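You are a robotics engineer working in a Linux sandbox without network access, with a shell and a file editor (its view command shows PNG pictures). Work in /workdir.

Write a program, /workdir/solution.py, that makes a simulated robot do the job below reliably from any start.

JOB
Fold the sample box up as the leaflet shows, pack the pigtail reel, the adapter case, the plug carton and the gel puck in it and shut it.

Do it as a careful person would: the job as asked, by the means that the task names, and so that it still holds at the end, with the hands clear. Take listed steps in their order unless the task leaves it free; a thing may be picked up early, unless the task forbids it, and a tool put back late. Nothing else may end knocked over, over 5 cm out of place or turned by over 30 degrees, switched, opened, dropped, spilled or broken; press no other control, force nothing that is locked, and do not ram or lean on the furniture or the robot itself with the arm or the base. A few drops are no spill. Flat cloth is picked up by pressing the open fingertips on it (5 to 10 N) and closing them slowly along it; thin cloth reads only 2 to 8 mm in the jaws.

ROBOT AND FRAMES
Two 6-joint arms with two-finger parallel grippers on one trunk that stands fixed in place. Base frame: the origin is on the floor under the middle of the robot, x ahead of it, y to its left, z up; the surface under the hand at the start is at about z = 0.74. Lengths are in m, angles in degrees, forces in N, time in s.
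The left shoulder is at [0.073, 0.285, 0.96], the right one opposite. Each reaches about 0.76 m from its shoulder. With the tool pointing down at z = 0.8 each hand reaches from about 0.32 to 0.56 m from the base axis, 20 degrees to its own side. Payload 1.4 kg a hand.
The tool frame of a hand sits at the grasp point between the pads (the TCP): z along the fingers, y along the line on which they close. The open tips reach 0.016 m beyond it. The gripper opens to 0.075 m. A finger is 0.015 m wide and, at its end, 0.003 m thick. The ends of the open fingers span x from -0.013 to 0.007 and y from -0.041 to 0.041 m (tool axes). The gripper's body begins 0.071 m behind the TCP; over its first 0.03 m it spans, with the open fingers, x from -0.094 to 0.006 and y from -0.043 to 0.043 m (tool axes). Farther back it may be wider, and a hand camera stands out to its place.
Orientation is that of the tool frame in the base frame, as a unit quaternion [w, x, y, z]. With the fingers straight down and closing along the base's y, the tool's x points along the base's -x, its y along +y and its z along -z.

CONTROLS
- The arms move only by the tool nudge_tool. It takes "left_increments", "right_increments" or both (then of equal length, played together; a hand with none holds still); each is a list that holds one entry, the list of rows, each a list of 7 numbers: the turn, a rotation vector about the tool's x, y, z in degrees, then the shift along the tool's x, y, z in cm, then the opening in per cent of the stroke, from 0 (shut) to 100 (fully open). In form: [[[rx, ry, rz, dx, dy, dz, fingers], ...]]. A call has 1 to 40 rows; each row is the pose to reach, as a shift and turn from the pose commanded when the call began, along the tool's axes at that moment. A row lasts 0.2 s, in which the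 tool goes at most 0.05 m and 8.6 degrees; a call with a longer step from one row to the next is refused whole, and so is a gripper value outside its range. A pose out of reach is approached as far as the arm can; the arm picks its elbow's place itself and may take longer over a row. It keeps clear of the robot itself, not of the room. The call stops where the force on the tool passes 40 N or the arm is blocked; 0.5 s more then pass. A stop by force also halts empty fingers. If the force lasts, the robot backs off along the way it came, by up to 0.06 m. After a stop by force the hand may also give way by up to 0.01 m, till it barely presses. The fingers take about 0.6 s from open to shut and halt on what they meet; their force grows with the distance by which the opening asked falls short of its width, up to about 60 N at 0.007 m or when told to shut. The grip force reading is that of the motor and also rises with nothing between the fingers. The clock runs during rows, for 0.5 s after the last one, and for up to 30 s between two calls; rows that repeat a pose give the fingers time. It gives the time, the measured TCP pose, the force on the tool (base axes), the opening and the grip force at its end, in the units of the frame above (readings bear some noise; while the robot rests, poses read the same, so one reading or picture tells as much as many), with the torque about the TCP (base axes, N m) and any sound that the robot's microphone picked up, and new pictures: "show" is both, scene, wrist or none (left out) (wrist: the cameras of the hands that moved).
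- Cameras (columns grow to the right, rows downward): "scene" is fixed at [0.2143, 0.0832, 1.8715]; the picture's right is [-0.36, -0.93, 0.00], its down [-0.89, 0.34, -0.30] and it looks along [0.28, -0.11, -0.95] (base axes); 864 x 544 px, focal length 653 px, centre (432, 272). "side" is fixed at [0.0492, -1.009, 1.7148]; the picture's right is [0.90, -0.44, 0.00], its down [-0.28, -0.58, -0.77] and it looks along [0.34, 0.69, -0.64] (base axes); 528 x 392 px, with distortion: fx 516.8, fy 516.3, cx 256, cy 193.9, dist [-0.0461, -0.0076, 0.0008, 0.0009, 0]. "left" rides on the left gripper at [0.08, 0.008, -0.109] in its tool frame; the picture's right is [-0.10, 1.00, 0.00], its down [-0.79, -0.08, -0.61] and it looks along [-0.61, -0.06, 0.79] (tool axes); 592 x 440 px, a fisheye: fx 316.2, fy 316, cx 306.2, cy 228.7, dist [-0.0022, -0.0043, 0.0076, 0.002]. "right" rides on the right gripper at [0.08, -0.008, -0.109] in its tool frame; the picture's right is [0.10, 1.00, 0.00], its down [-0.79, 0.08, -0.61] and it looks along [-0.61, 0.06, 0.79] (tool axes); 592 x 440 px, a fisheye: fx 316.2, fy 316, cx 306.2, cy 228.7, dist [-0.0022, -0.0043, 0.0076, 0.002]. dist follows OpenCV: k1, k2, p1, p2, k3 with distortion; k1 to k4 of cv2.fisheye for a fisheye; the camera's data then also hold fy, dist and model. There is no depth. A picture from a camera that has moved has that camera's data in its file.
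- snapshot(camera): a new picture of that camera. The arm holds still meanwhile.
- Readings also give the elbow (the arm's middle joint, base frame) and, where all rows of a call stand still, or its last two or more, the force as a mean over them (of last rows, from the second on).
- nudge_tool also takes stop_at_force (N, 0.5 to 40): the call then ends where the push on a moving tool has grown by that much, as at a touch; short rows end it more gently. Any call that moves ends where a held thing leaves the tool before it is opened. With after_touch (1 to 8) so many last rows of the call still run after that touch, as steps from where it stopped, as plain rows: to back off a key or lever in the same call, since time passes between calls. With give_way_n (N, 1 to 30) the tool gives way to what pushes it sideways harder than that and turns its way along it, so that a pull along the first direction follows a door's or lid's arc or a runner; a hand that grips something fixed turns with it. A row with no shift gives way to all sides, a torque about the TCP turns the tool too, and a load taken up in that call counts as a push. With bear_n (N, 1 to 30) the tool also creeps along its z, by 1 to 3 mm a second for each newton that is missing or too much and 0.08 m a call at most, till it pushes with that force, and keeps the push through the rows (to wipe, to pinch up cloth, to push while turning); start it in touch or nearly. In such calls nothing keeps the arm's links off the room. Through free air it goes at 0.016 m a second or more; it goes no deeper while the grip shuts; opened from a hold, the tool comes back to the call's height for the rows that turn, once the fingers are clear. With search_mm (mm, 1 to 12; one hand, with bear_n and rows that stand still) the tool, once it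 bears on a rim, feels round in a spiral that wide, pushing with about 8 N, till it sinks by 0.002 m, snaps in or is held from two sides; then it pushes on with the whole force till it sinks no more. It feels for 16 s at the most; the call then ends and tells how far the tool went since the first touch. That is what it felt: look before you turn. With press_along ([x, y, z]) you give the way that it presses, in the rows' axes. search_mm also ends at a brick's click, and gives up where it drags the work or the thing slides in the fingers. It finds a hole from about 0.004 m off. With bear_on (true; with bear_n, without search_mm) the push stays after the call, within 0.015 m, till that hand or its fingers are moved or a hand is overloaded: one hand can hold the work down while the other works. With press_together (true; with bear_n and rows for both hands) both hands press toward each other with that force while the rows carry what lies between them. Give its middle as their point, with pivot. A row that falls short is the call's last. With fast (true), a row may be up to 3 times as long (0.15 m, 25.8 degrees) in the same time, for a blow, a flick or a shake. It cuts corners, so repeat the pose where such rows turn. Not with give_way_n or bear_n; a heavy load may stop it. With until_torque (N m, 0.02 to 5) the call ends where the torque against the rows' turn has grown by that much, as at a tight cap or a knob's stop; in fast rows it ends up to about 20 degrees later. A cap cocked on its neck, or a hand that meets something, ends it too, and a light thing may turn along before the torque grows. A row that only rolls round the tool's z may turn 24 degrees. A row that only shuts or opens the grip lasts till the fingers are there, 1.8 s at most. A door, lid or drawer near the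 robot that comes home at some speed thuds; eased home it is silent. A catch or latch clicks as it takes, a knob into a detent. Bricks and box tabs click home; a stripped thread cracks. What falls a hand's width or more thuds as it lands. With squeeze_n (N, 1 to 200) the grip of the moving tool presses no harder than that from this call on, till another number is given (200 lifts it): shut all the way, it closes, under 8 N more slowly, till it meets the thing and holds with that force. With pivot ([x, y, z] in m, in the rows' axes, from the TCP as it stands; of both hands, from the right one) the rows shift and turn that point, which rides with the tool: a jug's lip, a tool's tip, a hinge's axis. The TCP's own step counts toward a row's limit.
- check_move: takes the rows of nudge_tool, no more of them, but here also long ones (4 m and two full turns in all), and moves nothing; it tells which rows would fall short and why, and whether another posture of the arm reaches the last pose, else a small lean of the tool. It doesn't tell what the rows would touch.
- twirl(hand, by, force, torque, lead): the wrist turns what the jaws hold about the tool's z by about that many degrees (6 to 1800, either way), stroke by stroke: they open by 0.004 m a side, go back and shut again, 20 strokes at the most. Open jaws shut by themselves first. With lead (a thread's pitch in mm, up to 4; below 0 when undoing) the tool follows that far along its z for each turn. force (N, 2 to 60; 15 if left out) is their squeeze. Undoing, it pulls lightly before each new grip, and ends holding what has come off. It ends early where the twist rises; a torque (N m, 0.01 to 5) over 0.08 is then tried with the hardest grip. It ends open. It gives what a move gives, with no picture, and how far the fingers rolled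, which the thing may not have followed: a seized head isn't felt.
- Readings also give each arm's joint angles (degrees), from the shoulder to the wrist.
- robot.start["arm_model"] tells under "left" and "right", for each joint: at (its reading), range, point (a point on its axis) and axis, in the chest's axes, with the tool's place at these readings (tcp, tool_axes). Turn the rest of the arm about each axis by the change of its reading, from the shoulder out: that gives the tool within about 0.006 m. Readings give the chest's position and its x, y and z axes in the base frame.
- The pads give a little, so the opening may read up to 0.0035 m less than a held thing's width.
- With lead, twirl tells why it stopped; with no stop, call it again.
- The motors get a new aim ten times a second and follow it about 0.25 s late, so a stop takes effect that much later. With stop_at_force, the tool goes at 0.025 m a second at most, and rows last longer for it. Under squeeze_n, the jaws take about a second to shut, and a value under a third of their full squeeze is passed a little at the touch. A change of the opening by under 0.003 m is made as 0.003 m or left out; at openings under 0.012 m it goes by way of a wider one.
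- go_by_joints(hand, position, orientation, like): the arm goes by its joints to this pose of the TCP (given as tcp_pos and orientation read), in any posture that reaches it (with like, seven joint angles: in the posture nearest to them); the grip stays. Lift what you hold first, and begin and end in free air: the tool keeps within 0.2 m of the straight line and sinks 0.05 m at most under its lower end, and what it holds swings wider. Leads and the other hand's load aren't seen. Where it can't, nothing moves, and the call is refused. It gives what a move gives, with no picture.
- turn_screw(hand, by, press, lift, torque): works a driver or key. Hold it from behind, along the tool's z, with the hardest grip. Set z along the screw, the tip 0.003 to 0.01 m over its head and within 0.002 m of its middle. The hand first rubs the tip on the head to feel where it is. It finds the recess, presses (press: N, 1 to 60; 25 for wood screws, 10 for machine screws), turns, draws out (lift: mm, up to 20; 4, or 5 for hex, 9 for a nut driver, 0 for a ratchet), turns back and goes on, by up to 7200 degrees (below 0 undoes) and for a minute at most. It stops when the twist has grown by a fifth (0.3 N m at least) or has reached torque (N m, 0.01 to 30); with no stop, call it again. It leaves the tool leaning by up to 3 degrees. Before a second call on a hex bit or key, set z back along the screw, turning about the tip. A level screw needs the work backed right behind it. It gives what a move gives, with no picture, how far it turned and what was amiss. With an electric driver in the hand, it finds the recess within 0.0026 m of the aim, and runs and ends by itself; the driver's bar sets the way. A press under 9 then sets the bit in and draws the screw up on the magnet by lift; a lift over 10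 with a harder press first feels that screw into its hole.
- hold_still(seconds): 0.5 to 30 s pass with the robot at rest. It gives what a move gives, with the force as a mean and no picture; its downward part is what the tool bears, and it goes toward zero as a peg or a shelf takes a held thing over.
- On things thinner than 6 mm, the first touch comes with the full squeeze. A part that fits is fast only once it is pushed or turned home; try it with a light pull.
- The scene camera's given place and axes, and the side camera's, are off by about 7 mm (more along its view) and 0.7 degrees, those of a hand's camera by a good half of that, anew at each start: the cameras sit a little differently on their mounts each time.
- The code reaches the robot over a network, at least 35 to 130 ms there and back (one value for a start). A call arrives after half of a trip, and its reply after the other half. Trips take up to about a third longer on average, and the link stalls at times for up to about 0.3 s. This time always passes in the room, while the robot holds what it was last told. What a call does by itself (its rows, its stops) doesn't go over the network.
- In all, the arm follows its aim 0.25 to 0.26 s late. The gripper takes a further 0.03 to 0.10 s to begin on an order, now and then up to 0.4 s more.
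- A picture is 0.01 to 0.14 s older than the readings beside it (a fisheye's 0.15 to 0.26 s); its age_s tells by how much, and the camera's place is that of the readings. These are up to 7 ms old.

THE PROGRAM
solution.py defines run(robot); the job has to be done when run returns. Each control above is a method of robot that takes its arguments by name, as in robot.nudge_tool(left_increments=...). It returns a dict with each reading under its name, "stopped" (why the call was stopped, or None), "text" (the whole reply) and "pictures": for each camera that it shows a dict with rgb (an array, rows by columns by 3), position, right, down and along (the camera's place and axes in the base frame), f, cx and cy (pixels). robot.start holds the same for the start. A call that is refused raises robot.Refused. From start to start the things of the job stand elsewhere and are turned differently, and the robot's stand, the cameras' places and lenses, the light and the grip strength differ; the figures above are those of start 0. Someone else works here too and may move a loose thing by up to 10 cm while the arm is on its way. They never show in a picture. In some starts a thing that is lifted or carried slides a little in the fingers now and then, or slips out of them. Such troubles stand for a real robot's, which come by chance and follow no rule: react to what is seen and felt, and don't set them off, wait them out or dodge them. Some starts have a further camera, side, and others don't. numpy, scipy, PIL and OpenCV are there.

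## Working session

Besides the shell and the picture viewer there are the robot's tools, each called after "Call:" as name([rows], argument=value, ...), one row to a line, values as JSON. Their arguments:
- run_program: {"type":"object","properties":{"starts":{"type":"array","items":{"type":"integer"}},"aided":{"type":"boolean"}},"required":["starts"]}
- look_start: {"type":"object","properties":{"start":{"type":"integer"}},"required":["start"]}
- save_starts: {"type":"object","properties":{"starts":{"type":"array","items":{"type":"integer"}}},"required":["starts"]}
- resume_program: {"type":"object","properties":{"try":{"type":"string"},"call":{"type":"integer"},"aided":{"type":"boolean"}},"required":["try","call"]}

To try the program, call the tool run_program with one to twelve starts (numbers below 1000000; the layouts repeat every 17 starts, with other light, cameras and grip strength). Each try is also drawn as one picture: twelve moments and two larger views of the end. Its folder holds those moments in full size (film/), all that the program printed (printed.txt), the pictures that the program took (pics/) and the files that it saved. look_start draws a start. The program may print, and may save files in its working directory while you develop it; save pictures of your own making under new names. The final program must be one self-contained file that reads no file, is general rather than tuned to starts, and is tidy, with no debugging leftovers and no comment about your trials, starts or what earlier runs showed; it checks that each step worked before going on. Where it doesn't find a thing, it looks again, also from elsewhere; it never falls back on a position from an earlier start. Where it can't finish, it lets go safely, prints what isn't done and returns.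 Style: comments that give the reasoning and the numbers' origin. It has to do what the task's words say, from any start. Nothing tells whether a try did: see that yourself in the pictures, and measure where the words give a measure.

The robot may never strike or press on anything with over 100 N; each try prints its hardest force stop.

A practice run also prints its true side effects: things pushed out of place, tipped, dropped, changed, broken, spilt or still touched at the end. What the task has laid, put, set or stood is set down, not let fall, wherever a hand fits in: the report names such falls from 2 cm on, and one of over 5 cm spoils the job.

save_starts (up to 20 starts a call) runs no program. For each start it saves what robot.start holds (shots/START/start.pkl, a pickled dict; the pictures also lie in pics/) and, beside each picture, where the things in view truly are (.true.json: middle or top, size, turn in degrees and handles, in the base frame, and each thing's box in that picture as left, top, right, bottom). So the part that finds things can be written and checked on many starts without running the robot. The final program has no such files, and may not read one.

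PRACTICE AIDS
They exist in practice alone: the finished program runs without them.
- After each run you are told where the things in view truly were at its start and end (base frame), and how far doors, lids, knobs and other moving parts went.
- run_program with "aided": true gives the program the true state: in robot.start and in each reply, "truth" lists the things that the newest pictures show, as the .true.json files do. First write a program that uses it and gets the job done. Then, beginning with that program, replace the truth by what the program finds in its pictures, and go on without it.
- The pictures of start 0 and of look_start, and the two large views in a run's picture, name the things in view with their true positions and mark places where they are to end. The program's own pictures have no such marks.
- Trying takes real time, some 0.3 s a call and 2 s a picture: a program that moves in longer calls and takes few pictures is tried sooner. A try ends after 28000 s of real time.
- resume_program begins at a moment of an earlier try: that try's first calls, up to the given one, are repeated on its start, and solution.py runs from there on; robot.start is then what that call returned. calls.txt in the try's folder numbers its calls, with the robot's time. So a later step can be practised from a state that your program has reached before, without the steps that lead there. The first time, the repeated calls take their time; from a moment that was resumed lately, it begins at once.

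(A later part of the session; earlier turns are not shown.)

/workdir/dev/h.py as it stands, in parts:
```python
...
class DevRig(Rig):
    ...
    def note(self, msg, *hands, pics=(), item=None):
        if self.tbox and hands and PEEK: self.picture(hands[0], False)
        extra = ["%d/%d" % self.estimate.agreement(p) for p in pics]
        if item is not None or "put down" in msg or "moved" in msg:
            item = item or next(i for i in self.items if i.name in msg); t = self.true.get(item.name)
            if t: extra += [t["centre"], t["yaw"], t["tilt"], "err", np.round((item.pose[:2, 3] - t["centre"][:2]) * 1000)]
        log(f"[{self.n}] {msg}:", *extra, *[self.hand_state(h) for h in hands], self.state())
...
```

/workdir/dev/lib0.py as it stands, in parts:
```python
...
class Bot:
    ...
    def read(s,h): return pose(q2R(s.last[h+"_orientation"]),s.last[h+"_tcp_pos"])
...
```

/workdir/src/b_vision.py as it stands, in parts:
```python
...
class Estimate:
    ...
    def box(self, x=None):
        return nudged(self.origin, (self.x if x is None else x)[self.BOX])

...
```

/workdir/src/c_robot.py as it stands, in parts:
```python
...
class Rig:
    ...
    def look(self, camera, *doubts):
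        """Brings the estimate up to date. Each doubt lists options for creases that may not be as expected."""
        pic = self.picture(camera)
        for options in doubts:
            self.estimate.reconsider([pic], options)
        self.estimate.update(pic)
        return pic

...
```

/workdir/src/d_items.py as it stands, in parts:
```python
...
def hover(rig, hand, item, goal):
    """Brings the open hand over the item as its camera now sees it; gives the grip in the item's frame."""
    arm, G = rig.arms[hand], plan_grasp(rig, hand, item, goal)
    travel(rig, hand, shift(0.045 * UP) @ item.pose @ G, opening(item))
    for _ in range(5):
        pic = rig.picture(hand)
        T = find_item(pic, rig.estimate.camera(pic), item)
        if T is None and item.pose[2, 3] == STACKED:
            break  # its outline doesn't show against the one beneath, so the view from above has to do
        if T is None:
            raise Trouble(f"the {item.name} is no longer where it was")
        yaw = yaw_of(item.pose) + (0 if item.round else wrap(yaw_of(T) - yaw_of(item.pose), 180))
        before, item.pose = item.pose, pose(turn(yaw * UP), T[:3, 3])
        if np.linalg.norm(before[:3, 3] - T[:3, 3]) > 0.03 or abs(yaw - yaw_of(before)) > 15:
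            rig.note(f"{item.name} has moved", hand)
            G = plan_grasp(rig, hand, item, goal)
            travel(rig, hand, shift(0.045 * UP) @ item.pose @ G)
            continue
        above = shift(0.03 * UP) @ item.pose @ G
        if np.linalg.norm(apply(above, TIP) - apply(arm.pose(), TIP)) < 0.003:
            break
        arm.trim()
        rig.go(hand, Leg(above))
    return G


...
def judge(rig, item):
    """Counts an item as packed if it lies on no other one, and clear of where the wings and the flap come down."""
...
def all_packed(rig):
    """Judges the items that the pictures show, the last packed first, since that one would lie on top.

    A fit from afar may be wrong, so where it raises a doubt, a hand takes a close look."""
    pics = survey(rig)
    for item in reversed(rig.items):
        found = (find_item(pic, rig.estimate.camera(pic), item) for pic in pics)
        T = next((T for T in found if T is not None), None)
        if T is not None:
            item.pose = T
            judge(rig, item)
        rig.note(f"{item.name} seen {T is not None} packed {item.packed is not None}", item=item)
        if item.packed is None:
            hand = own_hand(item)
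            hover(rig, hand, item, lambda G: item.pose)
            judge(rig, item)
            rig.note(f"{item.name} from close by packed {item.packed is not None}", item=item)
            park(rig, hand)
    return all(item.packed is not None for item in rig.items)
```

```bash
cd /workdir; python3 - <<'P'
p='src/d_items.py'; s=open(p).read()
old='''        if T is not None:
            item.pose = T
            judge(rig, item)
        rig.note(f"{item.name} seen'''
new='''        if T is None:
            item.pose, item.packed = rig.estimate.box() @ item.packed, None
        else:
            item.pose = T
            judge(rig, item)
        rig.note(f"{item.name} seen'''
assert old in s
s=s.replace(old,new)
old2='''    A fit from afar may be wrong, so where it raises a doubt, a hand takes a close look."""'''
new2='''    The walls hide much from afar, so where an item doesn't show or raises a doubt, a hand takes a close look."""'''
assert old2 in s
s=s.replace(old2,new2)
open(p,'w').write(s)
P
./mkfinal; cat src/b_vision.py | sed -n 1,535p
```

```text
2215 solution.py
undefined []


# ---------------------------------------------------------------- cameras

def camera_pose(pic):
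    return pose(np.c_[pic["right"], pic["down"], pic["along"]], pic["position"])


def project(pic, P):
    """Pixels of points given in the camera's frame."""
    x, y, z = P[..., 0], P[..., 1], P[..., 2]
    if pic.get("model") == "fisheye":
        r = np.hypot(x, y) + 1e-12
        t = np.arctan2(r, z)
        scale = t * np.polyval([*pic["dist"][::-1], 1], t * t) / r
        a, b = x * scale, y * scale
    else:
        a, b = x / np.maximum(z, 1e-6), y / np.maximum(z, 1e-6)
        if "dist" in pic:
            k1, k2, p1, p2, k3 = pic["dist"]
            r2 = a * a + b * b
            scale = np.polyval([k3, k2, k1, 1], r2)
            a, b = (a * scale + 2 * p1 * a * b + p2 * (r2 + 2 * a * a),
                    b * scale + p1 * (r2 + 2 * b * b) + 2 * p2 * a * b)
    return np.stack([pic["f"] * a + pic["cx"], pic.get("fy", pic["f"]) * b + pic["cy"]], -1)


def sample(image, pixels, outside=0):
    """Image values between pixels; the first pixel's middle is at (0.5, 0.5)."""
    q = np.clip(pixels - 0.5, -9, 9999).astype(np.float32)
    return cv2.remap(image, q[..., 0], q[..., 1], cv2.INTER_LINEAR, borderValue=[outside] * 3)


def colours(pic):
    """Log red/green, log blue/green and log brightness, each less the mat's.

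    Measuring against the teal mat takes out every camera's own cast and exposure."""
    if "colours" not in pic:
        log = np.log(pic["rgb"].astype(np.float32) + 12)
        c = np.dstack([log[..., 0] - log[..., 1], log[..., 2] - log[..., 1], log.mean(2)])
        mat = np.array([-0.36, 0.01, 4.95], np.float32)
        for reach in (0.16, 0.07):
            near = (abs(c[..., 0] - mat[0]) < reach) & (abs(c[..., 1] - mat[1]) < 0.7 * reach)
            if near.sum() > 500:
                mat = np.median(c[near], 0)
        pic["colours"] = c - mat
    return pic["colours"]


def evidence(pic):
    """1 where the picture shows brown card, -1 where it shows the mat, 0 where it shows anything else.

    The black fingers reflect brown light too, but are darker than card in the shade."""
    if "evidence" not in pic:
        a, b, light = np.moveaxis(colours(pic), -1, 0)
        card = (a > 0.42) & (a < 0.75) & (b < -0.14) & (b > -0.5) & (light > -0.65)
        pic["evidence"] = np.float32(card) - (np.hypot(a, b) < 0.12)
    return pic["evidence"]


def nudged(T, x):
    """A pose changed by three turns (degrees) and three shifts (mm) along its own axes."""
    return T @ pose(turn(x[:3]), x[3:6] / 1000)


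def solve(residual, x, spread, scales, weight=1.0):
    """One robust Gauss-Newton step, with a prior of the given spread about zero."""
    r = residual(x)
    J = np.array([(residual(x + 0.01 * e) - r) / 0.01 for e in np.eye(len(x))]).T
    prior, step = 1 / np.asarray(spread, float) ** 2, np.zeros(len(x))
    for scale in scales:
        w = weight / (1 + ((r + J @ step) / scale) ** 2) / max(1.0, scale) ** 2
        step = -np.linalg.solve(J.T @ (J * w[:, None]) + np.diag(prior), J.T @ (w * r) + prior * x)
    return x + step


def steepest(profile, s):
    """Where each row of values rises most, between the positions s."""
    g = np.maximum(np.diff(profile, axis=1), 0) ** 2
    return (g * (s[..., 1:] + s[..., :-1]) / 2).sum(1) / (g.sum(1) + 1e-9)


def fit_mount(pic, M, gap):
    """The hand camera's true pose in the tool frame, from its given pose M and the fingers' outline.

    The mounts are some 4 mm off, more than the card is thick. The outline (mm) runs up a finger's
    back, over its 2.75 mm end and down the flared side of its pad."""
    points, along = [], []
    for s in (-1, 1):
        corners = np.array([[6, 6.3, -4.7], [6, 2.75, 15.3], [6, 0, 15.3], [-5, 0, 15.3], [-22, 0, -4.7]])
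        corners = (corners / 1000 + gap / 2 * Y) * [1, s, 1]
        stops = np.linspace(0.05, 0.85, 9), np.linspace(0.4, 0.6, 5), (0.3, 0.5, 0.7), np.linspace(0.15, 0.9, 7)
        for a, b, ts in zip(corners, corners[1:], stops):
            points += [a + (b - a) * t for t in ts]
            along += [s * unit(b - a)] * len(ts)
    points, half = np.array(points), len(points) // 2
    uv = project(pic, apply(inv(M), points))
    t = project(pic, apply(inv(M), points + 0.001 * np.array(along))) - uv
    normal = np.c_[-t[:, 1], t[:, 0]] / np.linalg.norm(t, axis=1)[:, None]
    grey = cv2.GaussianBlur(pic["rgb"].astype(np.float32).sum(2), (0, 0), 0.7)
    log = np.log(grey + 30)
    shifts = np.mgrid[-24:25, -24:25].reshape(2, -1).T[:, None]
    score = np.clip(sample(log, uv + shifts + 2 * normal) - sample(log, uv + shifts - 2 * normal), -0.5, 0.5)
    uv[:half] += shifts[score[:, :half].sum(1).argmax()]
    uv[half:] += shifts[score[:, half:].sum(1).argmax()]
    s = np.arange(-3.5, 3.51, 0.5)
    profile = sample(grey, uv[:, None] + normal[:, None] * s[:, None])
    seen, clear = uv + normal * steepest(profile, s)[:, None], profile[:, -1] > 1.3 * profile[:, 0]

    def residual(x):
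        return ((project(pic, apply(inv(nudged(M, x)), points)) - seen) * normal).sum(1)

    x = np.zeros(6)
    for scale in (20, 3, 1, 0.5, 0.4):
        x = solve(residual, x, [0.3] * 3 + [3] * 3, [scale], 4.0 * clear)
    return nudged(M, x)


# ---------------------------------------------------------------- the box
# Box frame: on the table under the base's middle, x along the long side, y towards the lid.
# The panels' outlines (mm) were measured in pictures of the flat blank.

CARD = 0.003


def make_panels():
    """name: (parent, a point on its crease, the crease's axis, outline in the flat blank)."""
    def mirrored(outline):
        return [(-x, y) for x, y in outline][::-1]

    def whole(half):
        return half + mirrored(half)

    P = {"base": ("", (0, 0), (0, 0), whole([(91.5, -76.5), (91.5, 76.5)]))}
    P["front"] = ("base", (0, -76.5), (-1, 0), whole([(93, -121.7), (93, -76.5)]))
    P["top"] = ("front", (0, -121.7), (-1, 0), whole([(88.6, -128.4), (88.6, -121.7)]))
    P["inner"] = ("top", (0, -128.4), (-1, 0), whole(
        [(33, -171.2), (34.5, -174.1), (66.1, -174.1), (67.6, -171.2), (85.8, -171.2), (88.6, -128.4)]))
    P["back"] = ("base", (0, 76.5), (1, 0), whole([(91.4, 76.5), (91.4, 121.3)]))
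    P["lid"] = ("back", (0, 121.3), (1, 0), whole([(87, 121.3), (87, 264.5)]))
    P["flap"] = ("lid", (0, 264.5), (1, 0), whole([(82.5, 264.5), (70.2, 301.3)]))
    for s, flip in ((1, list), (-1, mirrored)):
        P["side", s] = ("base", (91.5 * s, 0), (0, -s), flip(
            [(91.5, -73.2), (136.5, -73.2), (136.5, 73.2), (91.5, 73.2)]))
        P["ear", s, -1] = (("side", s), (0, -73.2), (-1, 0), flip(
            [(94.9, -131.7), (124.6, -131.7), (134.6, -111.9), (134.6, -73.2), (94.9, -73.2)]))
        P["ear", s, 1] = (("side", s), (0, 73.2), (1, 0), flip(
            [(94.9, 73.2), (134.6, 73.2), (134.6, 105.5), (124.5, 125.7), (94.9, 125.7)]))
        P["wing", s] = ("lid", (87 * s, 0), (0, -s), flip(
            [(87, 127.2), (100, 132.8), (112, 146.4), (123.9, 168.4), (123.9, 243.5), (87, 258.2)]))
    slot = [(32.2, -72.1), (32.2, -67.5), (68.7, -67.5), (68.7, -72.1)]
    return ({name: (parent, np.array([*pivot, 1.5]) / 1000, np.array([*axis, 0.0]), np.array(outline) / 1000)
             for name, (parent, pivot, axis, outline) in P.items()},
            [np.array(slot) / 1000, np.array(mirrored(slot)) / 1000])


PANELS, SLOTS = make_panels()


def frames(angles):
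    """Where each panel has gone from its place in the flat blank, at these crease angles."""
    F = {"": np.eye(4)}
    for name, (parent, pivot, axis, _) in PANELS.items():
        F[name] = F[parent] @ about(pivot, axis * angles.get(name, 0.0))
    del F[""]
    return F


def inside(outline, p):
    a, b = outline[None], np.roll(outline, -1, 0)[None]
    x, y = p[:, None, 0], p[:, None, 1]
    crosses = (a[..., 1] > y) != (b[..., 1] > y)
    crosses &= x < a[..., 0] + (y - a[..., 1]) * (b[..., 0] - a[..., 0]) / (b[..., 1] - a[..., 1] + 1e-15)
    return crosses.sum(1) % 2 == 1


def rim_points(step=0.005):
    """Points round every panel and slot: the panel's number, the point and the way out of the card."""
    rows = []
    for k, outline in [(k, p[3]) for k, p in enumerate(PANELS.values())] + [(0, slot) for slot in SLOTS]:
        for a, b in zip(outline, np.roll(outline, -1, 0)):
            n, t = round(np.linalg.norm(b - a) / step), unit(b - a)
            rows += [(k, *(a + (b - a) * (i + 0.5) / n), CARD / 2, t[1], -t[0], 0) for i in range(n)]
    rows = np.array(rows)
    return rows[:, 0].astype(int), rows[:, 1:4], rows[:, 4:]


RIM = rim_points()
# The outlines with their edges cut in four, since a fisheye bends them.
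OUTLINES = {name: np.array([(*(a + (b - a) * i / 4), CARD / 2) for a, b in zip(p[3], np.roll(p[3], -1, 0))
                            for i in range(4)]) for name, p in PANELS.items()}


def placed(F, panel, P):
    M = np.array(list(F.values()))[panel]
    return np.einsum("nij,nj->ni", M[:, :3, :3], P) + M[:, :3, 3]


def first_hit(F, eye, rays):
    """The multiple of each ray at which it first meets the card (inf: never)."""
    nearest = np.full(len(rays), np.inf)
    for name, T in F.items():
        o, d = apply(inv(T), eye), rays @ T[:3, :3]
        for face in (0, CARD):
            t = (face - o[2]) / np.where(abs(d[:, 2]) < 1e-9, 1e-9, d[:, 2])
            p = o[:2] + t[:, None] * d[:, :2]
            hit = (t > 0) & (t < nearest) & inside(PANELS[name][3], p)
            if name == "base":
                hit &= ~inside(SLOTS[0], p) & ~inside(SLOTS[1], p)
            nearest[hit] = t[hit]
    return nearest


def silhouette(pic, C, angles):
    """The rim points that a camera at C (box frame) sees against the mat, with pixels, normals and distances."""
    panel, P, out = RIM
    F, eye, Ci = frames(angles), C[:3, 3], inv(C)
    R = np.array(list(F.values()))[panel, :3, :3]
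    out, up = np.einsum("nij,nj->ni", R, out), R[:, :, 2]
    along, view = np.cross(up, out), placed(F, panel, P) - eye
    distance = np.linalg.norm(view, axis=1)
    # Of a cut edge that faces the camera the far corner makes the outline, else the near one.
    corner = np.sign((up * view).sum(1)) * np.where((out * view).sum(1) < 0, 1, -1)
    P = P + np.outer(corner * CARD / 2, UP)
    points = placed(F, panel, P)
    beside = np.cross(view, along)
    beside *= (np.sign((beside * out).sum(1)) / (np.linalg.norm(beside, axis=1) + 1e-9))[:, None]
    uv = project(pic, apply(Ci, points))
    t = project(pic, apply(Ci, points + 0.001 * along)) - uv
    normal = np.c_[t[:, 1], -t[:, 0]] / (np.linalg.norm(t, axis=1)[:, None] + 1e-9)
    normal *= np.sign(((project(pic, apply(Ci, points + 0.001 * beside)) - uv) * normal).sum(1))[:, None]
    size = np.array(pic["rgb"].shape[1::-1])
    k = np.flatnonzero((uv > 4).all(1) & (uv < size - 4).all(1) & (apply(Ci, points)[:, 2] > 0.01))
    past = points[k] + beside[k] * np.maximum(0.0022, 2.5 * distance[k] / pic["f"])[:, None]
    k = k[np.isinf(first_hit(F, eye, past - eye))]
    return panel[k], P[k], uv[k], normal[k], distance[k]


def card_edges(pic, uv, normal, reach):
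    """How far along each normal brown card gives way to teal mat, and where it does so at all."""
    rgb = pic["rgb"].astype(np.float32)
    s = np.arange(-reach.max() - 4, reach.max() + 4.01, 0.5)
    line = sample(rgb, uv[:, None] + normal[:, None] * s[:, None])
    warm = line[..., 0] - line[..., 2]
    tone, i = warm / (line.sum(2) + 30), np.arange(8, len(s) - 8)
    card = np.max([tone[:, i - k] for k in (4, 6, 8)], 0) > 0.09
    mat = np.min([tone[:, i + k] for k in (3, 5, 7)], 0) < -0.05
    drop = tone[:, i - 3] - tone[:, i + 3] + tone[:, i - 1] - tone[:, i + 1]
    far = abs(s[i]) / reach[:, None]
    score = np.where(card & mat & (far <= 1), drop * (1 - 0.5 * far**2), 0)
    window = i[score.argmax(1)][:, None] + np.arange(-6, 7)
    return steepest(-np.take_along_axis(warm, window, 1), s[window]), score.max(1) > 0.12


def drawn(pic, C, angles):
    """1 at the pixels that the box covers for a camera at C (box frame)."""
    mask, Ci = np.zeros(pic["rgb"].shape[:2], np.uint8), inv(C)
    for name, F in frames(angles).items():
        uv = np.clip(project(pic, apply(Ci @ F, OUTLINES[name])) - 0.5, -3000, 3000)
        cv2.fillPoly(mask, [np.int32(8 * uv)], 1, shift=3)
    return mask


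class Estimate:
    """A Kalman filter over all that the pictures tell, in degrees and mm.

    A joint stands some degrees off its reading: by a fixed offset, and by a play that changes
    as it moves. The scene camera's mount, the box's pose and its creases make up the rest."""

    FIXED = {"left": np.arange(0, 6), "right": np.arange(6, 12)}
    PLAY = {"left": np.arange(12, 18), "right": np.arange(18, 24)}
    SCENE, BOX = np.arange(24, 30), np.arange(30, 36)
    CREASE = {name: 35 + k for k, name in enumerate(PANELS) if k}
    PLAY_SPREAD = 0.4

    def __init__(self):
        self.x, self.origin = np.zeros(50), np.eye(4)
        self.P = np.diag(np.r_[[1.5, 1.5, 2, 2.5, 2, 2] * 2, [self.PLAY_SPREAD] * 12,
                               0.5, 0.5, 0.5, 5, 5, 10, [1] * 6, [0.1] * 14] ** 2)

    def offsets(self, hand, x=None):
        x = self.x if x is None else x
        return x[self.FIXED[hand]] + x[self.PLAY[hand]]

    def box(self, x=None):
        return nudged(self.origin, (self.x if x is None else x)[self.BOX])

    def angles(self, x=None):
        return {name: (self.x if x is None else x)[k] for name, k in self.CREASE.items()}

    def rim(self):
        return apply(self.box(), placed(frames(self.angles()), *RIM[:2]))

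    def camera(self, pic, x=None):
        if "hand" in pic:
            return tool_at(pic["hand"], pic["joints"] + self.offsets(pic["hand"], x)) @ pic["mount"]
        return nudged(camera_pose(pic), (self.x if x is None else x)[self.SCENE])

    def reset(self, k, value, spread):
        self.x[k], self.P[k], self.P[:, k] = value, 0, 0
        self.P[k, k] = np.square(spread)

    def expect(self, crease, angle, spread):
        self.reset(self.CREASE[crease], angle, spread)

    def put_box(self, T, mm, degrees, lying=True):
        self.origin = on_table(*T[:2, 3], yaw_of(T)) if lying else T
        self.reset(self.BOX, 0, [0.25, 0.25, degrees, mm, mm, 0.4] if lying else [degrees] * 3 + [mm] * 3)

    def box_touched(self, mm=2.0, degrees=1.0):
        self.P[self.BOX, self.BOX] += np.square([0, 0, degrees, mm, mm, 0])

    def arm_moved(self, hand, travel):
        """The play is taken to be a new one after the joints have turned by some 20 degrees."""
        k, keep = self.PLAY[hand], np.exp(-0.2 - travel / 20)
        self.x[k] *= keep
        self.P[k] *= keep
        self.P[:, k] *= keep
        self.P[k, k] += (1 - keep**2) * self.PLAY_SPREAD**2

    def view(self, pic, x=None):
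        return inv(self.box(x)) @ self.camera(pic, x)

    def reconsider(self, pics, options):
        """Takes the option for some creases' angles with which the box covers the most card and the least mat.

        A change must be worth two pixels a degree, so that a crease which isn't in view stays as expected."""
        now, views = self.angles(), [self.view(pic) for pic in pics]

        def score(option):
            change = sum(abs(angle - now[crease]) for crease, angle in option.items())
            covers = [evidence(pic)[drawn(pic, C, {**now, **option}) > 0].sum() for pic, C in zip(pics, views)]
            return sum(covers) - 2 * change

        for crease, angle in max([{crease: now[crease] for crease in options[0]}, *options], key=score).items():
            self.expect(crease, angle, 4)

    def agreement(self, pic, slack=0.004):
        """How many points of the box's outline have card within and mat beyond, and how many contradict it."""
        _, _, uv, normal, distance = silhouette(pic, self.view(pic), self.angles())
        if not len(uv):
            return 0, 0
        step = normal * np.maximum(3, slack * pic["f"] / distance)[:, None]
        within, beyond = sample(evidence(pic), np.array([uv - step, uv + step]))
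        clear = sample(drawn(pic, self.view(pic), self.angles()), (uv + step)[None])[0] == 0
        return np.sum((within > 0) & (beyond < 0)), np.sum((within < 0) | clear & (beyond > 0))

    def explains(self, pic, slack=0.004):
        right, wrong = self.agreement(pic, slack)
        return wrong < 0.4 * right + 8

    def update(self, pic):
        """Fits the card's outline in a picture, unless too little of it is found."""
        def pixels(x):
            return project(pic, apply(inv(self.view(pic, x)), placed(frames(self.angles(x)), panel, P)))

        used = np.r_[np.r_[self.FIXED[pic["hand"]], self.PLAY[pic["hand"]]] if "hand" in pic else self.SCENE, 30:50]
        x, prior = self.x, np.linalg.inv(self.P)
        for widest in (48, 32, 20, 12, 6, 3, 3):
            panel, P, uv, normal, distance = silhouette(pic, self.view(pic, x), self.angles(x))
            if len(uv) < 10:
                return
            J = np.zeros((len(uv), len(x)))
            for k in used:
                J[:, k] = ((pixels(x + 0.01 * (np.arange(len(x)) == k)) - uv) * normal).sum(1) / 0.01
            reach = np.clip(3 * np.sqrt((J @ self.P * J).sum(1)), 3, widest)
            offset, found = card_edges(pic, uv, normal, reach)
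            # Half a pixel and 0.3 mm of model error; neighbours share theirs, so six points count as one.
            noise, step = np.hypot(0.5, 0.0003 * pic["f"] / distance), np.zeros(len(x))
            for t in np.linspace(1, 0, 5):
                scale = np.maximum(noise, reach / 8 * 4**t)
                weight = found / (1 + ((offset - J @ step) / scale) ** 2) / scale**2 / 6
                information = J.T @ (J * weight[:, None]) + prior
                step = np.linalg.solve(information, J.T @ (weight * offset) + prior @ (self.x - x))
            x = x + step
        if np.sum(found & (abs(offset - J @ step) < 2 * noise)) >= max(15, 0.5 * found.sum()):
            self.x, self.P = x, np.linalg.inv(information)


# ---------------------------------------------------------------- finding things on the table

CELL = 0.002
GRID = np.stack(np.meshgrid(np.arange(0.05, 0.9, CELL), np.arange(-0.66, 0.66, CELL), indexing="ij"), -1)


def table_pixels(pic, camera, height):
    """The picture's pixel for each cell of the level plane at this height over the table."""
    P = apply(inv(camera), np.dstack([GRID, np.full(GRID.shape[:2], TABLE + height)]))
    uv = project(pic, P)
    uv[P[..., 2] < 0.3 * np.linalg.norm(P, axis=2)] = -9
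    return uv


def large_patches(mask, area):
    """The places of the cells that belong to patches of at least this area."""
    _, labels, stats, _ = cv2.connectedComponentsWithStats(mask)
    return GRID[np.isin(labels, 1 + np.flatnonzero(stats[1:, cv2.CC_STAT_AREA] * CELL**2 > area))]


def find_mat(pics, cameras):
    """The mat's outline, as far as these pictures show it."""
    seen = np.any([sample(evidence(pic), table_pixels(pic, camera, 0)) < 0 for pic, camera in zip(pics, cameras)], 0)
    return cv2.convexHull(np.float32(large_patches(cv2.erode(np.uint8(seen), np.ones((3, 3), np.uint8)), 0.01)))


def find_stand(pic, camera):
    """The places beyond the work that the leaflet's white stand covers in the picture from above."""
    a, b, light = np.moveaxis(sample(colours(pic), table_pixels(pic, camera, 0)), -1, 0)
    white = (a > 0.15) & (a < 0.5) & (abs(b) < 0.2) & (light > -0.3) & (GRID[..., 0] > 0.53)
    return large_patches(cv2.morphologyEx(np.uint8(white), cv2.MORPH_OPEN, np.ones((4, 4), np.uint8)), 0.004)


def find_box(pic, camera, angles, near=None):
    """The box's rough pose from a picture that shows most of it, or None. The box may be known to be near a pose."""
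    seen = np.pad(sample(evidence(pic), table_pixels(pic, camera, 0))[::2, ::2], 80)
    middle = np.array([0.42, 0, TABLE]) if near is None else near[:3, 3]
    far = np.maximum(0, np.linalg.norm(GRID[::2, ::2] - middle[:2], axis=2) - 0.15) * (near is not None)
    eye, best = camera[:3, 3] - middle, (0.35, None)
    for yaw in np.arange(-180, 180, 4) if near is None else yaw_of(near) + np.arange(-60, 61, 4):
        stamp = np.zeros((161, 161), np.float32)
        for name, F in frames(angles).items():
            P = apply(pose(turn(yaw * UP)) @ F, OUTLINES[name])
            P = eye + (P - eye) * eye[2] / np.maximum(eye[2] - P[:, 2:], 0.01)
            cv2.fillPoly(stamp, [np.int32(P[:, 1::-1] / (2 * CELL) + 80.5)], 1)
        share = cv2.matchTemplate(seen, stamp, cv2.TM_CCORR) / (stamp.sum() + 1)
        _, score, _, (j, i) = cv2.minMaxLoc(share - 4 * far)
        if score > best[0]:
            best = (score, on_table(*GRID[2 * i, 2 * j], yaw))
    return best[1]


# Bounds on log red/green, log blue/green and log brightness, each less the mat's, as read off pictures.
YELLOW = (0.2, -9, -9), (0.48, -0.42, 9)
DARK = (0.25, -0.12, -9), (0.46, 0.12, -0.3)
GREEN = (-9, -9, -9), (-0.12, -0.2, 9)
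BLUE = (-9, 0.25, -9), (0.22, 9, 9)
ORANGE = (0.76, -9, -9), (9, -0.3, 9)


class Item:
    """A thing to pack: its size (no width: round), and the colours that it may show, with the area of each."""

    def __init__(self, name, length, width, height, *looks):
        self.name, self.length, self.width, self.height = name, length, width or length, height
        self.round, self.looks = not width, looks
        ring = ([(cos(a), sin(a)) for a in range(0, 360, 10)] if self.round else [(1, 1), (-1, 1), (-1, -1), (1, -1)])
        self.corners = np.array([(x * length / 2, y * self.width / 2, z) for x, y in ring for z in (0, height)])
        self.pose = None  # where it was last seen or put
        self.packed = None  # its pose in the box, once it is in there
        self.lifted = False  # picked up, and not yet set down


def make_items():
    """In the order of packing, with sizes measured in pictures. Face down, the reel shows only its dark flange."""
    return [Item("pigtail reel", 0.054, 0, 0.020, (YELLOW, 10e-4), (DARK, 15e-4)),
            Item("adapter case", 0.068, 0.046, 0.020, (GREEN, 15e-4)),
            Item("plug carton", 0.080, 0.036, 0.019, (BLUE, 13e-4)),
            Item("gel puck", 0.042, 0, 0.018, (ORANGE, 9e-4))]


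def item_outline(pic, item, P):
    """Points on the outline of an item at P in the camera's frame, their pixels and outward normals."""
    hull = cv2.convexHull(project(pic, apply(P, item.corners)).astype(np.float32), returnPoints=False)[:, 0]
    points, along = [], []
    for a, b in zip(item.corners[hull], item.corners[np.roll(hull, -1)]):
        n = max(1, round(np.linalg.norm(b - a) / 0.005))
        points += [a + (b - a) * (i + 0.5) / n for i in range(n)]
        along += [unit(b - a)] * n
    points = np.array(points)
    uv = project(pic, apply(P, points))
    t = project(pic, apply(P, points + 0.001 * np.array(along))) - uv
    normal = np.c_[t[:, 1], -t[:, 0]] / (np.linalg.norm(t, axis=1)[:, None] + 1e-9)
    return points, uv, normal * np.sign(((uv - uv.mean(0)) * normal).sum(1))[:, None]


def fit_item(pic, camera, item, T):
    """Refines an item's pose from its outline against mat or card; gives it with the share of outline that fits."""
    c, card = cv2.GaussianBlur(colours(pic), (0, 0), 0.7)[..., :2], evidence(pic) > 0
    grounds = [np.zeros(2), np.median(c[card], 0)] if card.sum() > 3000 else [np.zeros(2)]
    contrast = np.float32(np.min([np.linalg.norm(c - ground, axis=2) for ground in grounds], 0))
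    Ci, x = inv(camera), np.zeros(6)
    # Seen from close by, its size tells the item's height better than the arm's joints do.
    tilt, height = (2, 8) if "hand" in pic else (0.3, 1)
    spread = [tilt, tilt, 0.01 if item.round else 25, 20, 20, height]
    pixels_per_mm = pic["f"] / np.linalg.norm(T[:3, 3] - camera[:3, 3]) / 1000
    for reach in np.maximum(np.array([14, 9, 5, 3, 2]) * pixels_per_mm, 2.5):
        points, uv, normal = item_outline(pic, item, Ci @ nudged(T, x))
        s = np.arange(-reach - 3, reach + 3.01, 0.5)
        line, i = sample(contrast, uv[:, None] + normal[:, None] * s[:, None], 9), np.arange(6, len(s) - 6)
        edge = (line[:, i - 4] > 0.2) & (line[:, i + 6] < 0.11)
        fall = np.minimum(line[:, i - 2], 0.32) - line[:, i + 2]
        score = np.where(edge, fall * (1 - 0.5 * (s[i] / reach) ** 2), 0)
        window, found = i[score.argmax(1)][:, None] + np.arange(-6, 4), score.max(1) > 0.04
        seen = uv + normal * steepest(-np.take_along_axis(line, window, 1), s[window])[:, None]

        def residual(x):
            return ((project(pic, apply(Ci @ nudged(T, x), points)) - seen) * normal).sum(1)

        x = solve(residual, x, spread, np.geomspace(reach / 2, max(0.8, reach / 6), 3), found)
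    return nudged(T, x), np.mean(found & (abs(residual(x)) < max(2.0, 1.5 * pixels_per_mm)))


def patches(pic, camera, item, colour, area):
    """The cells and pixels of each patch of a colour, on the level of an item's top, that has about this area.

    In a coarse picture the label cuts the colour in two, so pieces within the item's length count as one."""
    pixels = table_pixels(pic, camera, item.height)
    mask = cv2.inRange(sample(colours(pic), pixels), *colour)
    mask = cv2.morphologyEx(mask, cv2.MORPH_CLOSE, np.ones((7, 7), np.uint8))
    _, labels, stats, middles = cv2.connectedComponentsWithStats(mask)
    sizes = stats[:, cv2.CC_STAT_AREA] * CELL**2 / area
    pieces = np.flatnonzero((sizes > 0.06) & (sizes < 3.5))
    groups = {tuple(pieces[np.linalg.norm(middles[pieces] - middles[k], axis=1) * CELL < item.length]) for k in pieces}
    masks = [np.isin(labels, group) for group in sorted(groups) if 0.2 < sizes[list(group)].sum() < 3.5]
    return [(GRID[mask], pixels[mask]) for mask in masks]


def find_item(pic, camera, item):
    """Looks for an item lying anywhere in the picture; its pose, or None where less than 45 % of its outline fits.

    That outline has to enclose most of the patch, since the blurred edge of green on brown looks yellow, too."""
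    def encloses(T, pixels):
        hull = cv2.convexHull(np.float32(project(pic, apply(inv(camera) @ T, item.corners))))[:, 0]
        return inside(hull, pixels).mean() > 0.6

    for look in item.looks:
        fits = []
        for cells, pixels in patches(pic, camera, item, *look):
            long = np.linalg.eigh(np.cov(cells.T))[1][:, 1]
            yaws = np.degrees(np.arctan2(long[1], long[0])) + np.array([0] if item.round else [0, 60, -60])
            trials = [fit_item(pic, camera, item, on_table(*cells.mean(0), yaw)) for yaw in yaws]
            fits += [(T, share) for T, share in trials if share > 0.45 and encloses(T, pixels)]
        if fits:
            return max(fits, key=lambda fit: fit[1])[0]
    return None
```

Call:
run_program(starts=[123])

```text
start 123: the program ran to its end; ended at 1115 s after 703 calls; force stops 0; side effects: none; picture: runs/092_start123/film.png
truly, at the start (base frame, m): sample box middle [0.464, -0.121, 0.741], turned 71.0 degrees; pigtail reel middle [0.425, 0.242, 0.75], turned -17.0 degrees; sample box inside top [0.462, -0.12, 0.743], turned 71.0 degrees; adapter case middle [0.39, -0.46, 0.75], turned 81.0 degrees; plug carton middle [0.351, 0.105, 0.749], turned -21.0 degrees; gel puck middle [0.233, -0.296, 0.749], turned -26.0 degrees; sample box left back ear middle [0.334, -0.197, 0.741], turned to 0.0 degrees (shut 90.0, open 0.0); sample box right lid wing middle [0.311, 0.041, 0.741], turned to 0.0 degrees (shut 90.0, open 0.0); sample box left side middle [0.427, -0.229, 0.741], turned to 0.0 degrees (shut 90.0, open 0.0); sample box left lid wing middle [0.244, -0.156, 0.741], turned to 0.0 degrees (shut 90.0, open 0.0); sample box lid middle [0.281, -0.059, 0.741], turned to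 0.0 degrees (shut 90.0, open 0.0); sample box lid flap middle [0.196, -0.03, 0.741], turned to 0.0 degrees (shut 90.0, open 0.0); sample box back wall middle [0.37, -0.089, 0.741], turned to -0.0 degrees (shut 90.0, open 0.0); sample box right back ear middle [0.407, 0.019, 0.741], turned to 0.0 degrees (shut 90.0, open 0.0); sample box left front ear middle [0.523, -0.261, 0.741], turned to -0.0 degrees (shut 90.0, open 0.0); sample box front wall middle [0.558, -0.152, 0.741], turned to -0.0 degrees (shut 90.0, open 0.0)
truly, at the end (base frame, m): sample box middle [0.418, 0.052, 0.741], turned -175.0 degrees; pigtail reel middle [0.374, 0.074, 0.753], turned -52.0 degrees; sample box inside top [0.419, 0.05, 0.743], turned -175.0 degrees; plug carton middle [0.388, 0.016, 0.752], turned -175.0 degrees; gel puck middle [0.462, 0.021, 0.752], turned -173.0 degrees; sample box wall top middle [0.413, 0.125, 0.787], turned to 79.5 degrees (shut 90.0, open 0.0); sample box right front ear middle [0.35, 0.12, 0.764], turned to 89.6 degrees (shut 90.0, open 0.0); sample box front wall middle [0.412, 0.128, 0.764], turned to 89.5 degrees (shut 90.0, open 0.0); sample box inner wall middle [0.413, 0.121, 0.766], turned to 99.5 degrees (shut 90.0, open 0.0); sample box lid flap middle [0.413, 0.117, 0.766], turned to 86.0 degrees (shut 90.0, open 0.0); sample box left front ear middle [0.475, 0.13, 0.764], turned to 89.6 degrees (shut 90.0, open 0.0); sample box right side middle [0.327, 0.045, 0.764], turned to 89.6 degrees (shut 90.0, open 0.0); sample box right lid wing middle [0.331, 0.04, 0.768], turned to 87.6 degrees (shut 90.0, open 0.0); sample box lid middle [0.419, 0.045, 0.785], turned to 93.6 degrees (shut 90.0, open 0.0); sample box right back ear middle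 [0.358, -0.027, 0.764], turned to 89.4 degrees (shut 90.0, open 0.0); sample box back wall middle [0.425, -0.026, 0.764], turned to 87.2 degrees (shut 90.0, open 0.0)
truly, parts that move: sample box left back ear turns from 90 (shut) to 0 (open) degrees: 0 at the start, -33.5 to 141.8 on the way, 91.2 at the end; sample box right lid wing turns from 90 (shut) to 0 (open) degrees: 0 at the start, -0.4 to 149 on the way, 87.6 at the end; sample box left side turns from 90 (shut) to 0 (open) degrees: 0 at the start, 0 to 147 on the way, 89.6 at the end; sample box left lid wing turns from 90 (shut) to 0 (open) degrees: 0 at the start, -0.6 to 149.8 on the way, 87.6 at the end; sample box lid turns from 90 (shut) to 0 (open) degrees: 0 at the start, -0.9 to 94 on the way, 93.6 at the end; sample box lid flap turns from 90 (shut) to 0 (open) degrees: 0 at the start, 0 to 133.5 on the way, 86 at the end; sample box back wall turns from 90 (shut) to 0 (open) degrees: -0 at the start, -5.9 to 90.6 on the way, 87.2 at the end; sample box right back ear turns from 90 (shut) to 0 (open) degrees: 0 at the start, -15.4 to 141.8 on the way, 89.4 at the end
The box is folded, packed and shut.
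```

View /workdir/runs/092_start123/film.png

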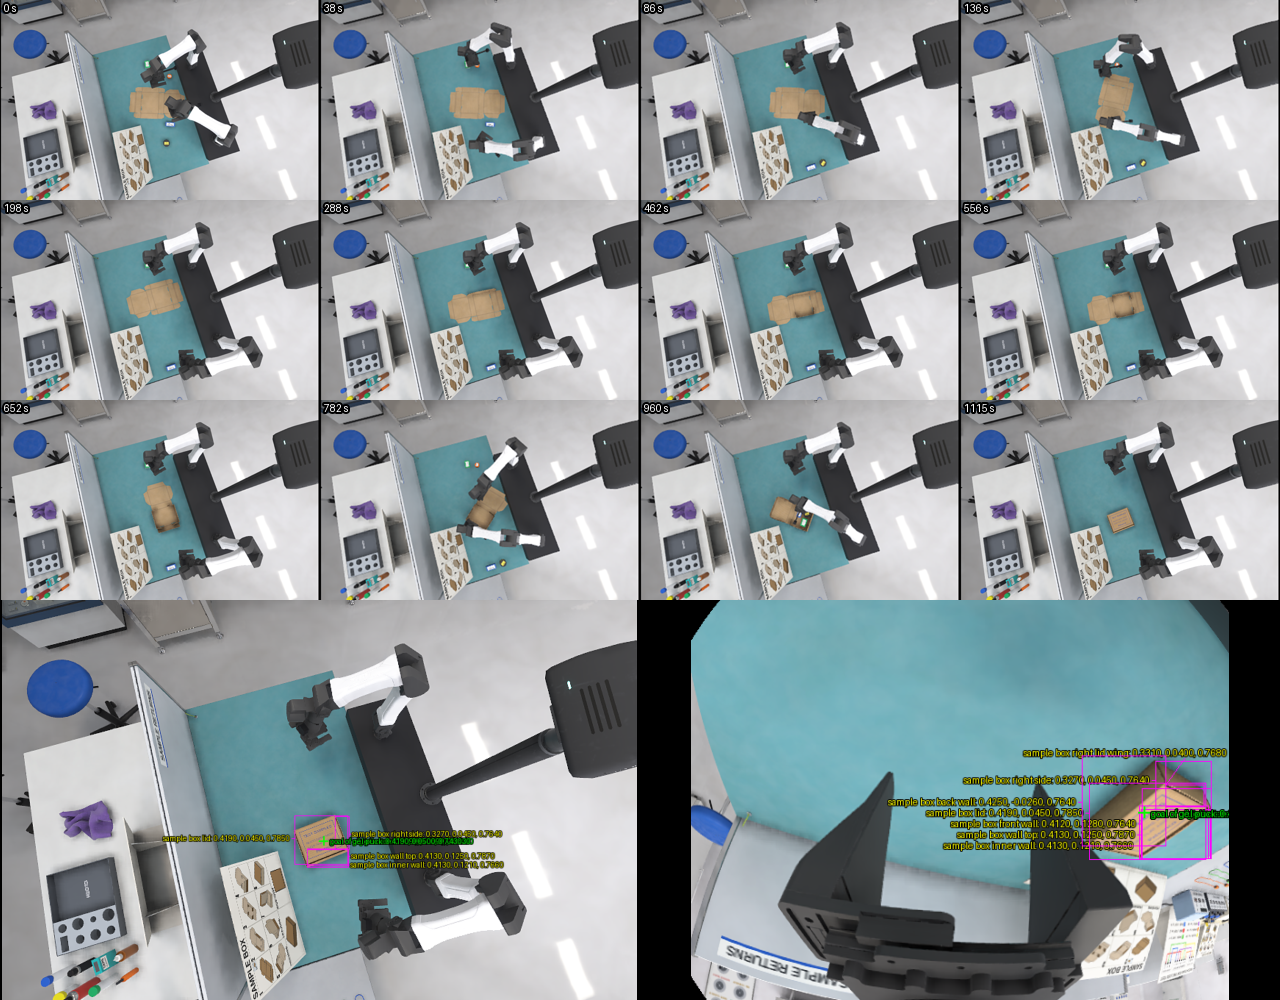

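```bash
cd /workdir; cat runs/092_start123/printed.txt; wc -l runs/092_start123/calls.txt; tail -130 runs/092_start123/calls.txt | cut -c1-110 | awk '{printf "%s | ", $0; if (NR%2==0) print ""}' | head -70
```

```text
The box is folded, packed and shut.
703 runs/092_start123/calls.txt
574 894.2 s snapshot | 575 896.6 s nudge_tool | 
576 899.2 s nudge_tool | 577 902.4 s nudge_tool | 
578 908.1 s nudge_tool | 579 909.1 s hold_still | 
580 909.2 s snapshot | 581 910.3 s nudge_tool | 
582 911.4 s hold_still | 583 911.5 s snapshot | 
584 916.8 s nudge_tool | 585 925.5 s nudge_tool | 
586 927.0 s nudge_tool | 587 928.1 s hold_still | 
588 928.2 s snapshot | 589 929.1 s nudge_tool | 
590 930.2 s hold_still | 591 930.3 s snapshot | 
592 932.7 s nudge_tool | 593 935.0 s nudge_tool | 
594 938.7 s nudge_tool | 595 942.0 s nudge_tool | 
596 943.0 s hold_still | 597 943.1 s snapshot | 
598 944.1 s nudge_tool | 599 945.1 s hold_still | 
600 945.2 s snapshot | 601 950.6 s nudge_tool | 
602 959.2 s nudge_tool | 603 960.4 s nudge_tool | 
604 961.5 s hold_still | 605 961.6 s snapshot | 
606 962.5 s nudge_tool | 607 963.6 s hold_still | 
608 963.7 s snapshot | 609 966.0 s nudge_tool | 
610 968.6 s nudge_tool | 611 973.2 s nudge_tool | 
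612 977.0 s nudge_tool | 613 978.0 s hold_still | 
614 978.1 s snapshot | 615 979.2 s nudge_tool | 
616 980.3 s hold_still | 617 980.4 s snapshot | 
618 985.7 s nudge_tool | 619 994.3 s nudge_tool | 
620 995.5 s nudge_tool | 621 996.6 s hold_still | 
622 996.6 s snapshot | 623 997.6 s nudge_tool | 
624 998.7 s hold_still | 625 998.7 s snapshot | 
626 999.7 s nudge_tool | 627 1000.8 s hold_still | 
628 1000.8 s snapshot | 629 1003.2 s nudge_tool | 
630 1006.0 s nudge_tool | 631 1009.6 s nudge_tool | 
632 1009.7 s snapshot | 633 1010.8 s hold_still | 
634 1010.8 s snapshot | 635 1010.9 s snapshot | 
636 1017.1 s nudge_tool | 637 1018.1 s hold_still | 
638 1018.2 s snapshot | 639 1019.3 s nudge_tool | 
640 1020.4 s hold_still | 641 1020.5 s snapshot | 
642 1025.0 s nudge_tool | 643 1029.8 s nudge_tool | 
644 1030.9 s hold_still | 645 1031.0 s snapshot | 
646 1032.0 s nudge_tool | 647 1033.1 s hold_still | 
648 1033.2 s snapshot | 649 1034.7 s nudge_tool | 
650 1036.5 s nudge_tool | 651 1040.5 s nudge_tool | 
652 1041.3 s nudge_tool | 653 1042.4 s hold_still | 
654 1042.5 s snapshot | 655 1047.0 s nudge_tool | 
656 1051.0 s nudge_tool | 657 1052.7 s nudge_tool | 
658 1056.7 s nudge_tool | 659 1057.9 s nudge_tool | 
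660 1059.1 s nudge_tool | 661 1060.3 s nudge_tool | 
662 1061.3 s nudge_tool | 663 1062.1 s nudge_tool | 
664 1065.7 s nudge_tool | 665 1066.8 s hold_still | 
666 1066.9 s snapshot | 667 1069.3 s nudge_tool | 
668 1070.4 s hold_still | 669 1070.4 s snapshot | 
670 1071.5 s nudge_tool | 671 1072.6 s hold_still | 
672 1072.7 s snapshot | 673 1073.6 s nudge_tool | 
674 1074.7 s hold_still | 675 1074.8 s snapshot | 
676 1075.8 s nudge_tool | 677 1077.4 s nudge_tool | 
678 1081.5 s nudge_tool | 679 1082.7 s nudge_tool | 
680 1084.0 s nudge_tool | 681 1085.1 s hold_still | 
682 1085.2 s snapshot | 683 1086.5 s nudge_tool | 
684 1088.1 s nudge_tool | 685 1089.6 s nudge_tool | 
686 1090.4 s nudge_tool | 687 1092.5 s nudge_tool | 
688 1094.1 s nudge_tool | 689 1096.0 s nudge_tool | 
690 1097.1 s hold_still | 691 1097.1 s snapshot | 
692 1100.0 s nudge_tool | 693 1101.4 s nudge_tool | 
694 1102.5 s hold_still | 695 1102.5 s snapshot | 
696 1104.7 s nudge_tool | 697 1109.3 s hold_still | 
698 1111.1 s nudge_tool | 699 1113.7 s nudge_tool | 
700 1113.8 s snapshot | 701 1114.8 s hold_still | 
702 1114.9 s snapshot | 703 1115.0 s snapshot | 
```

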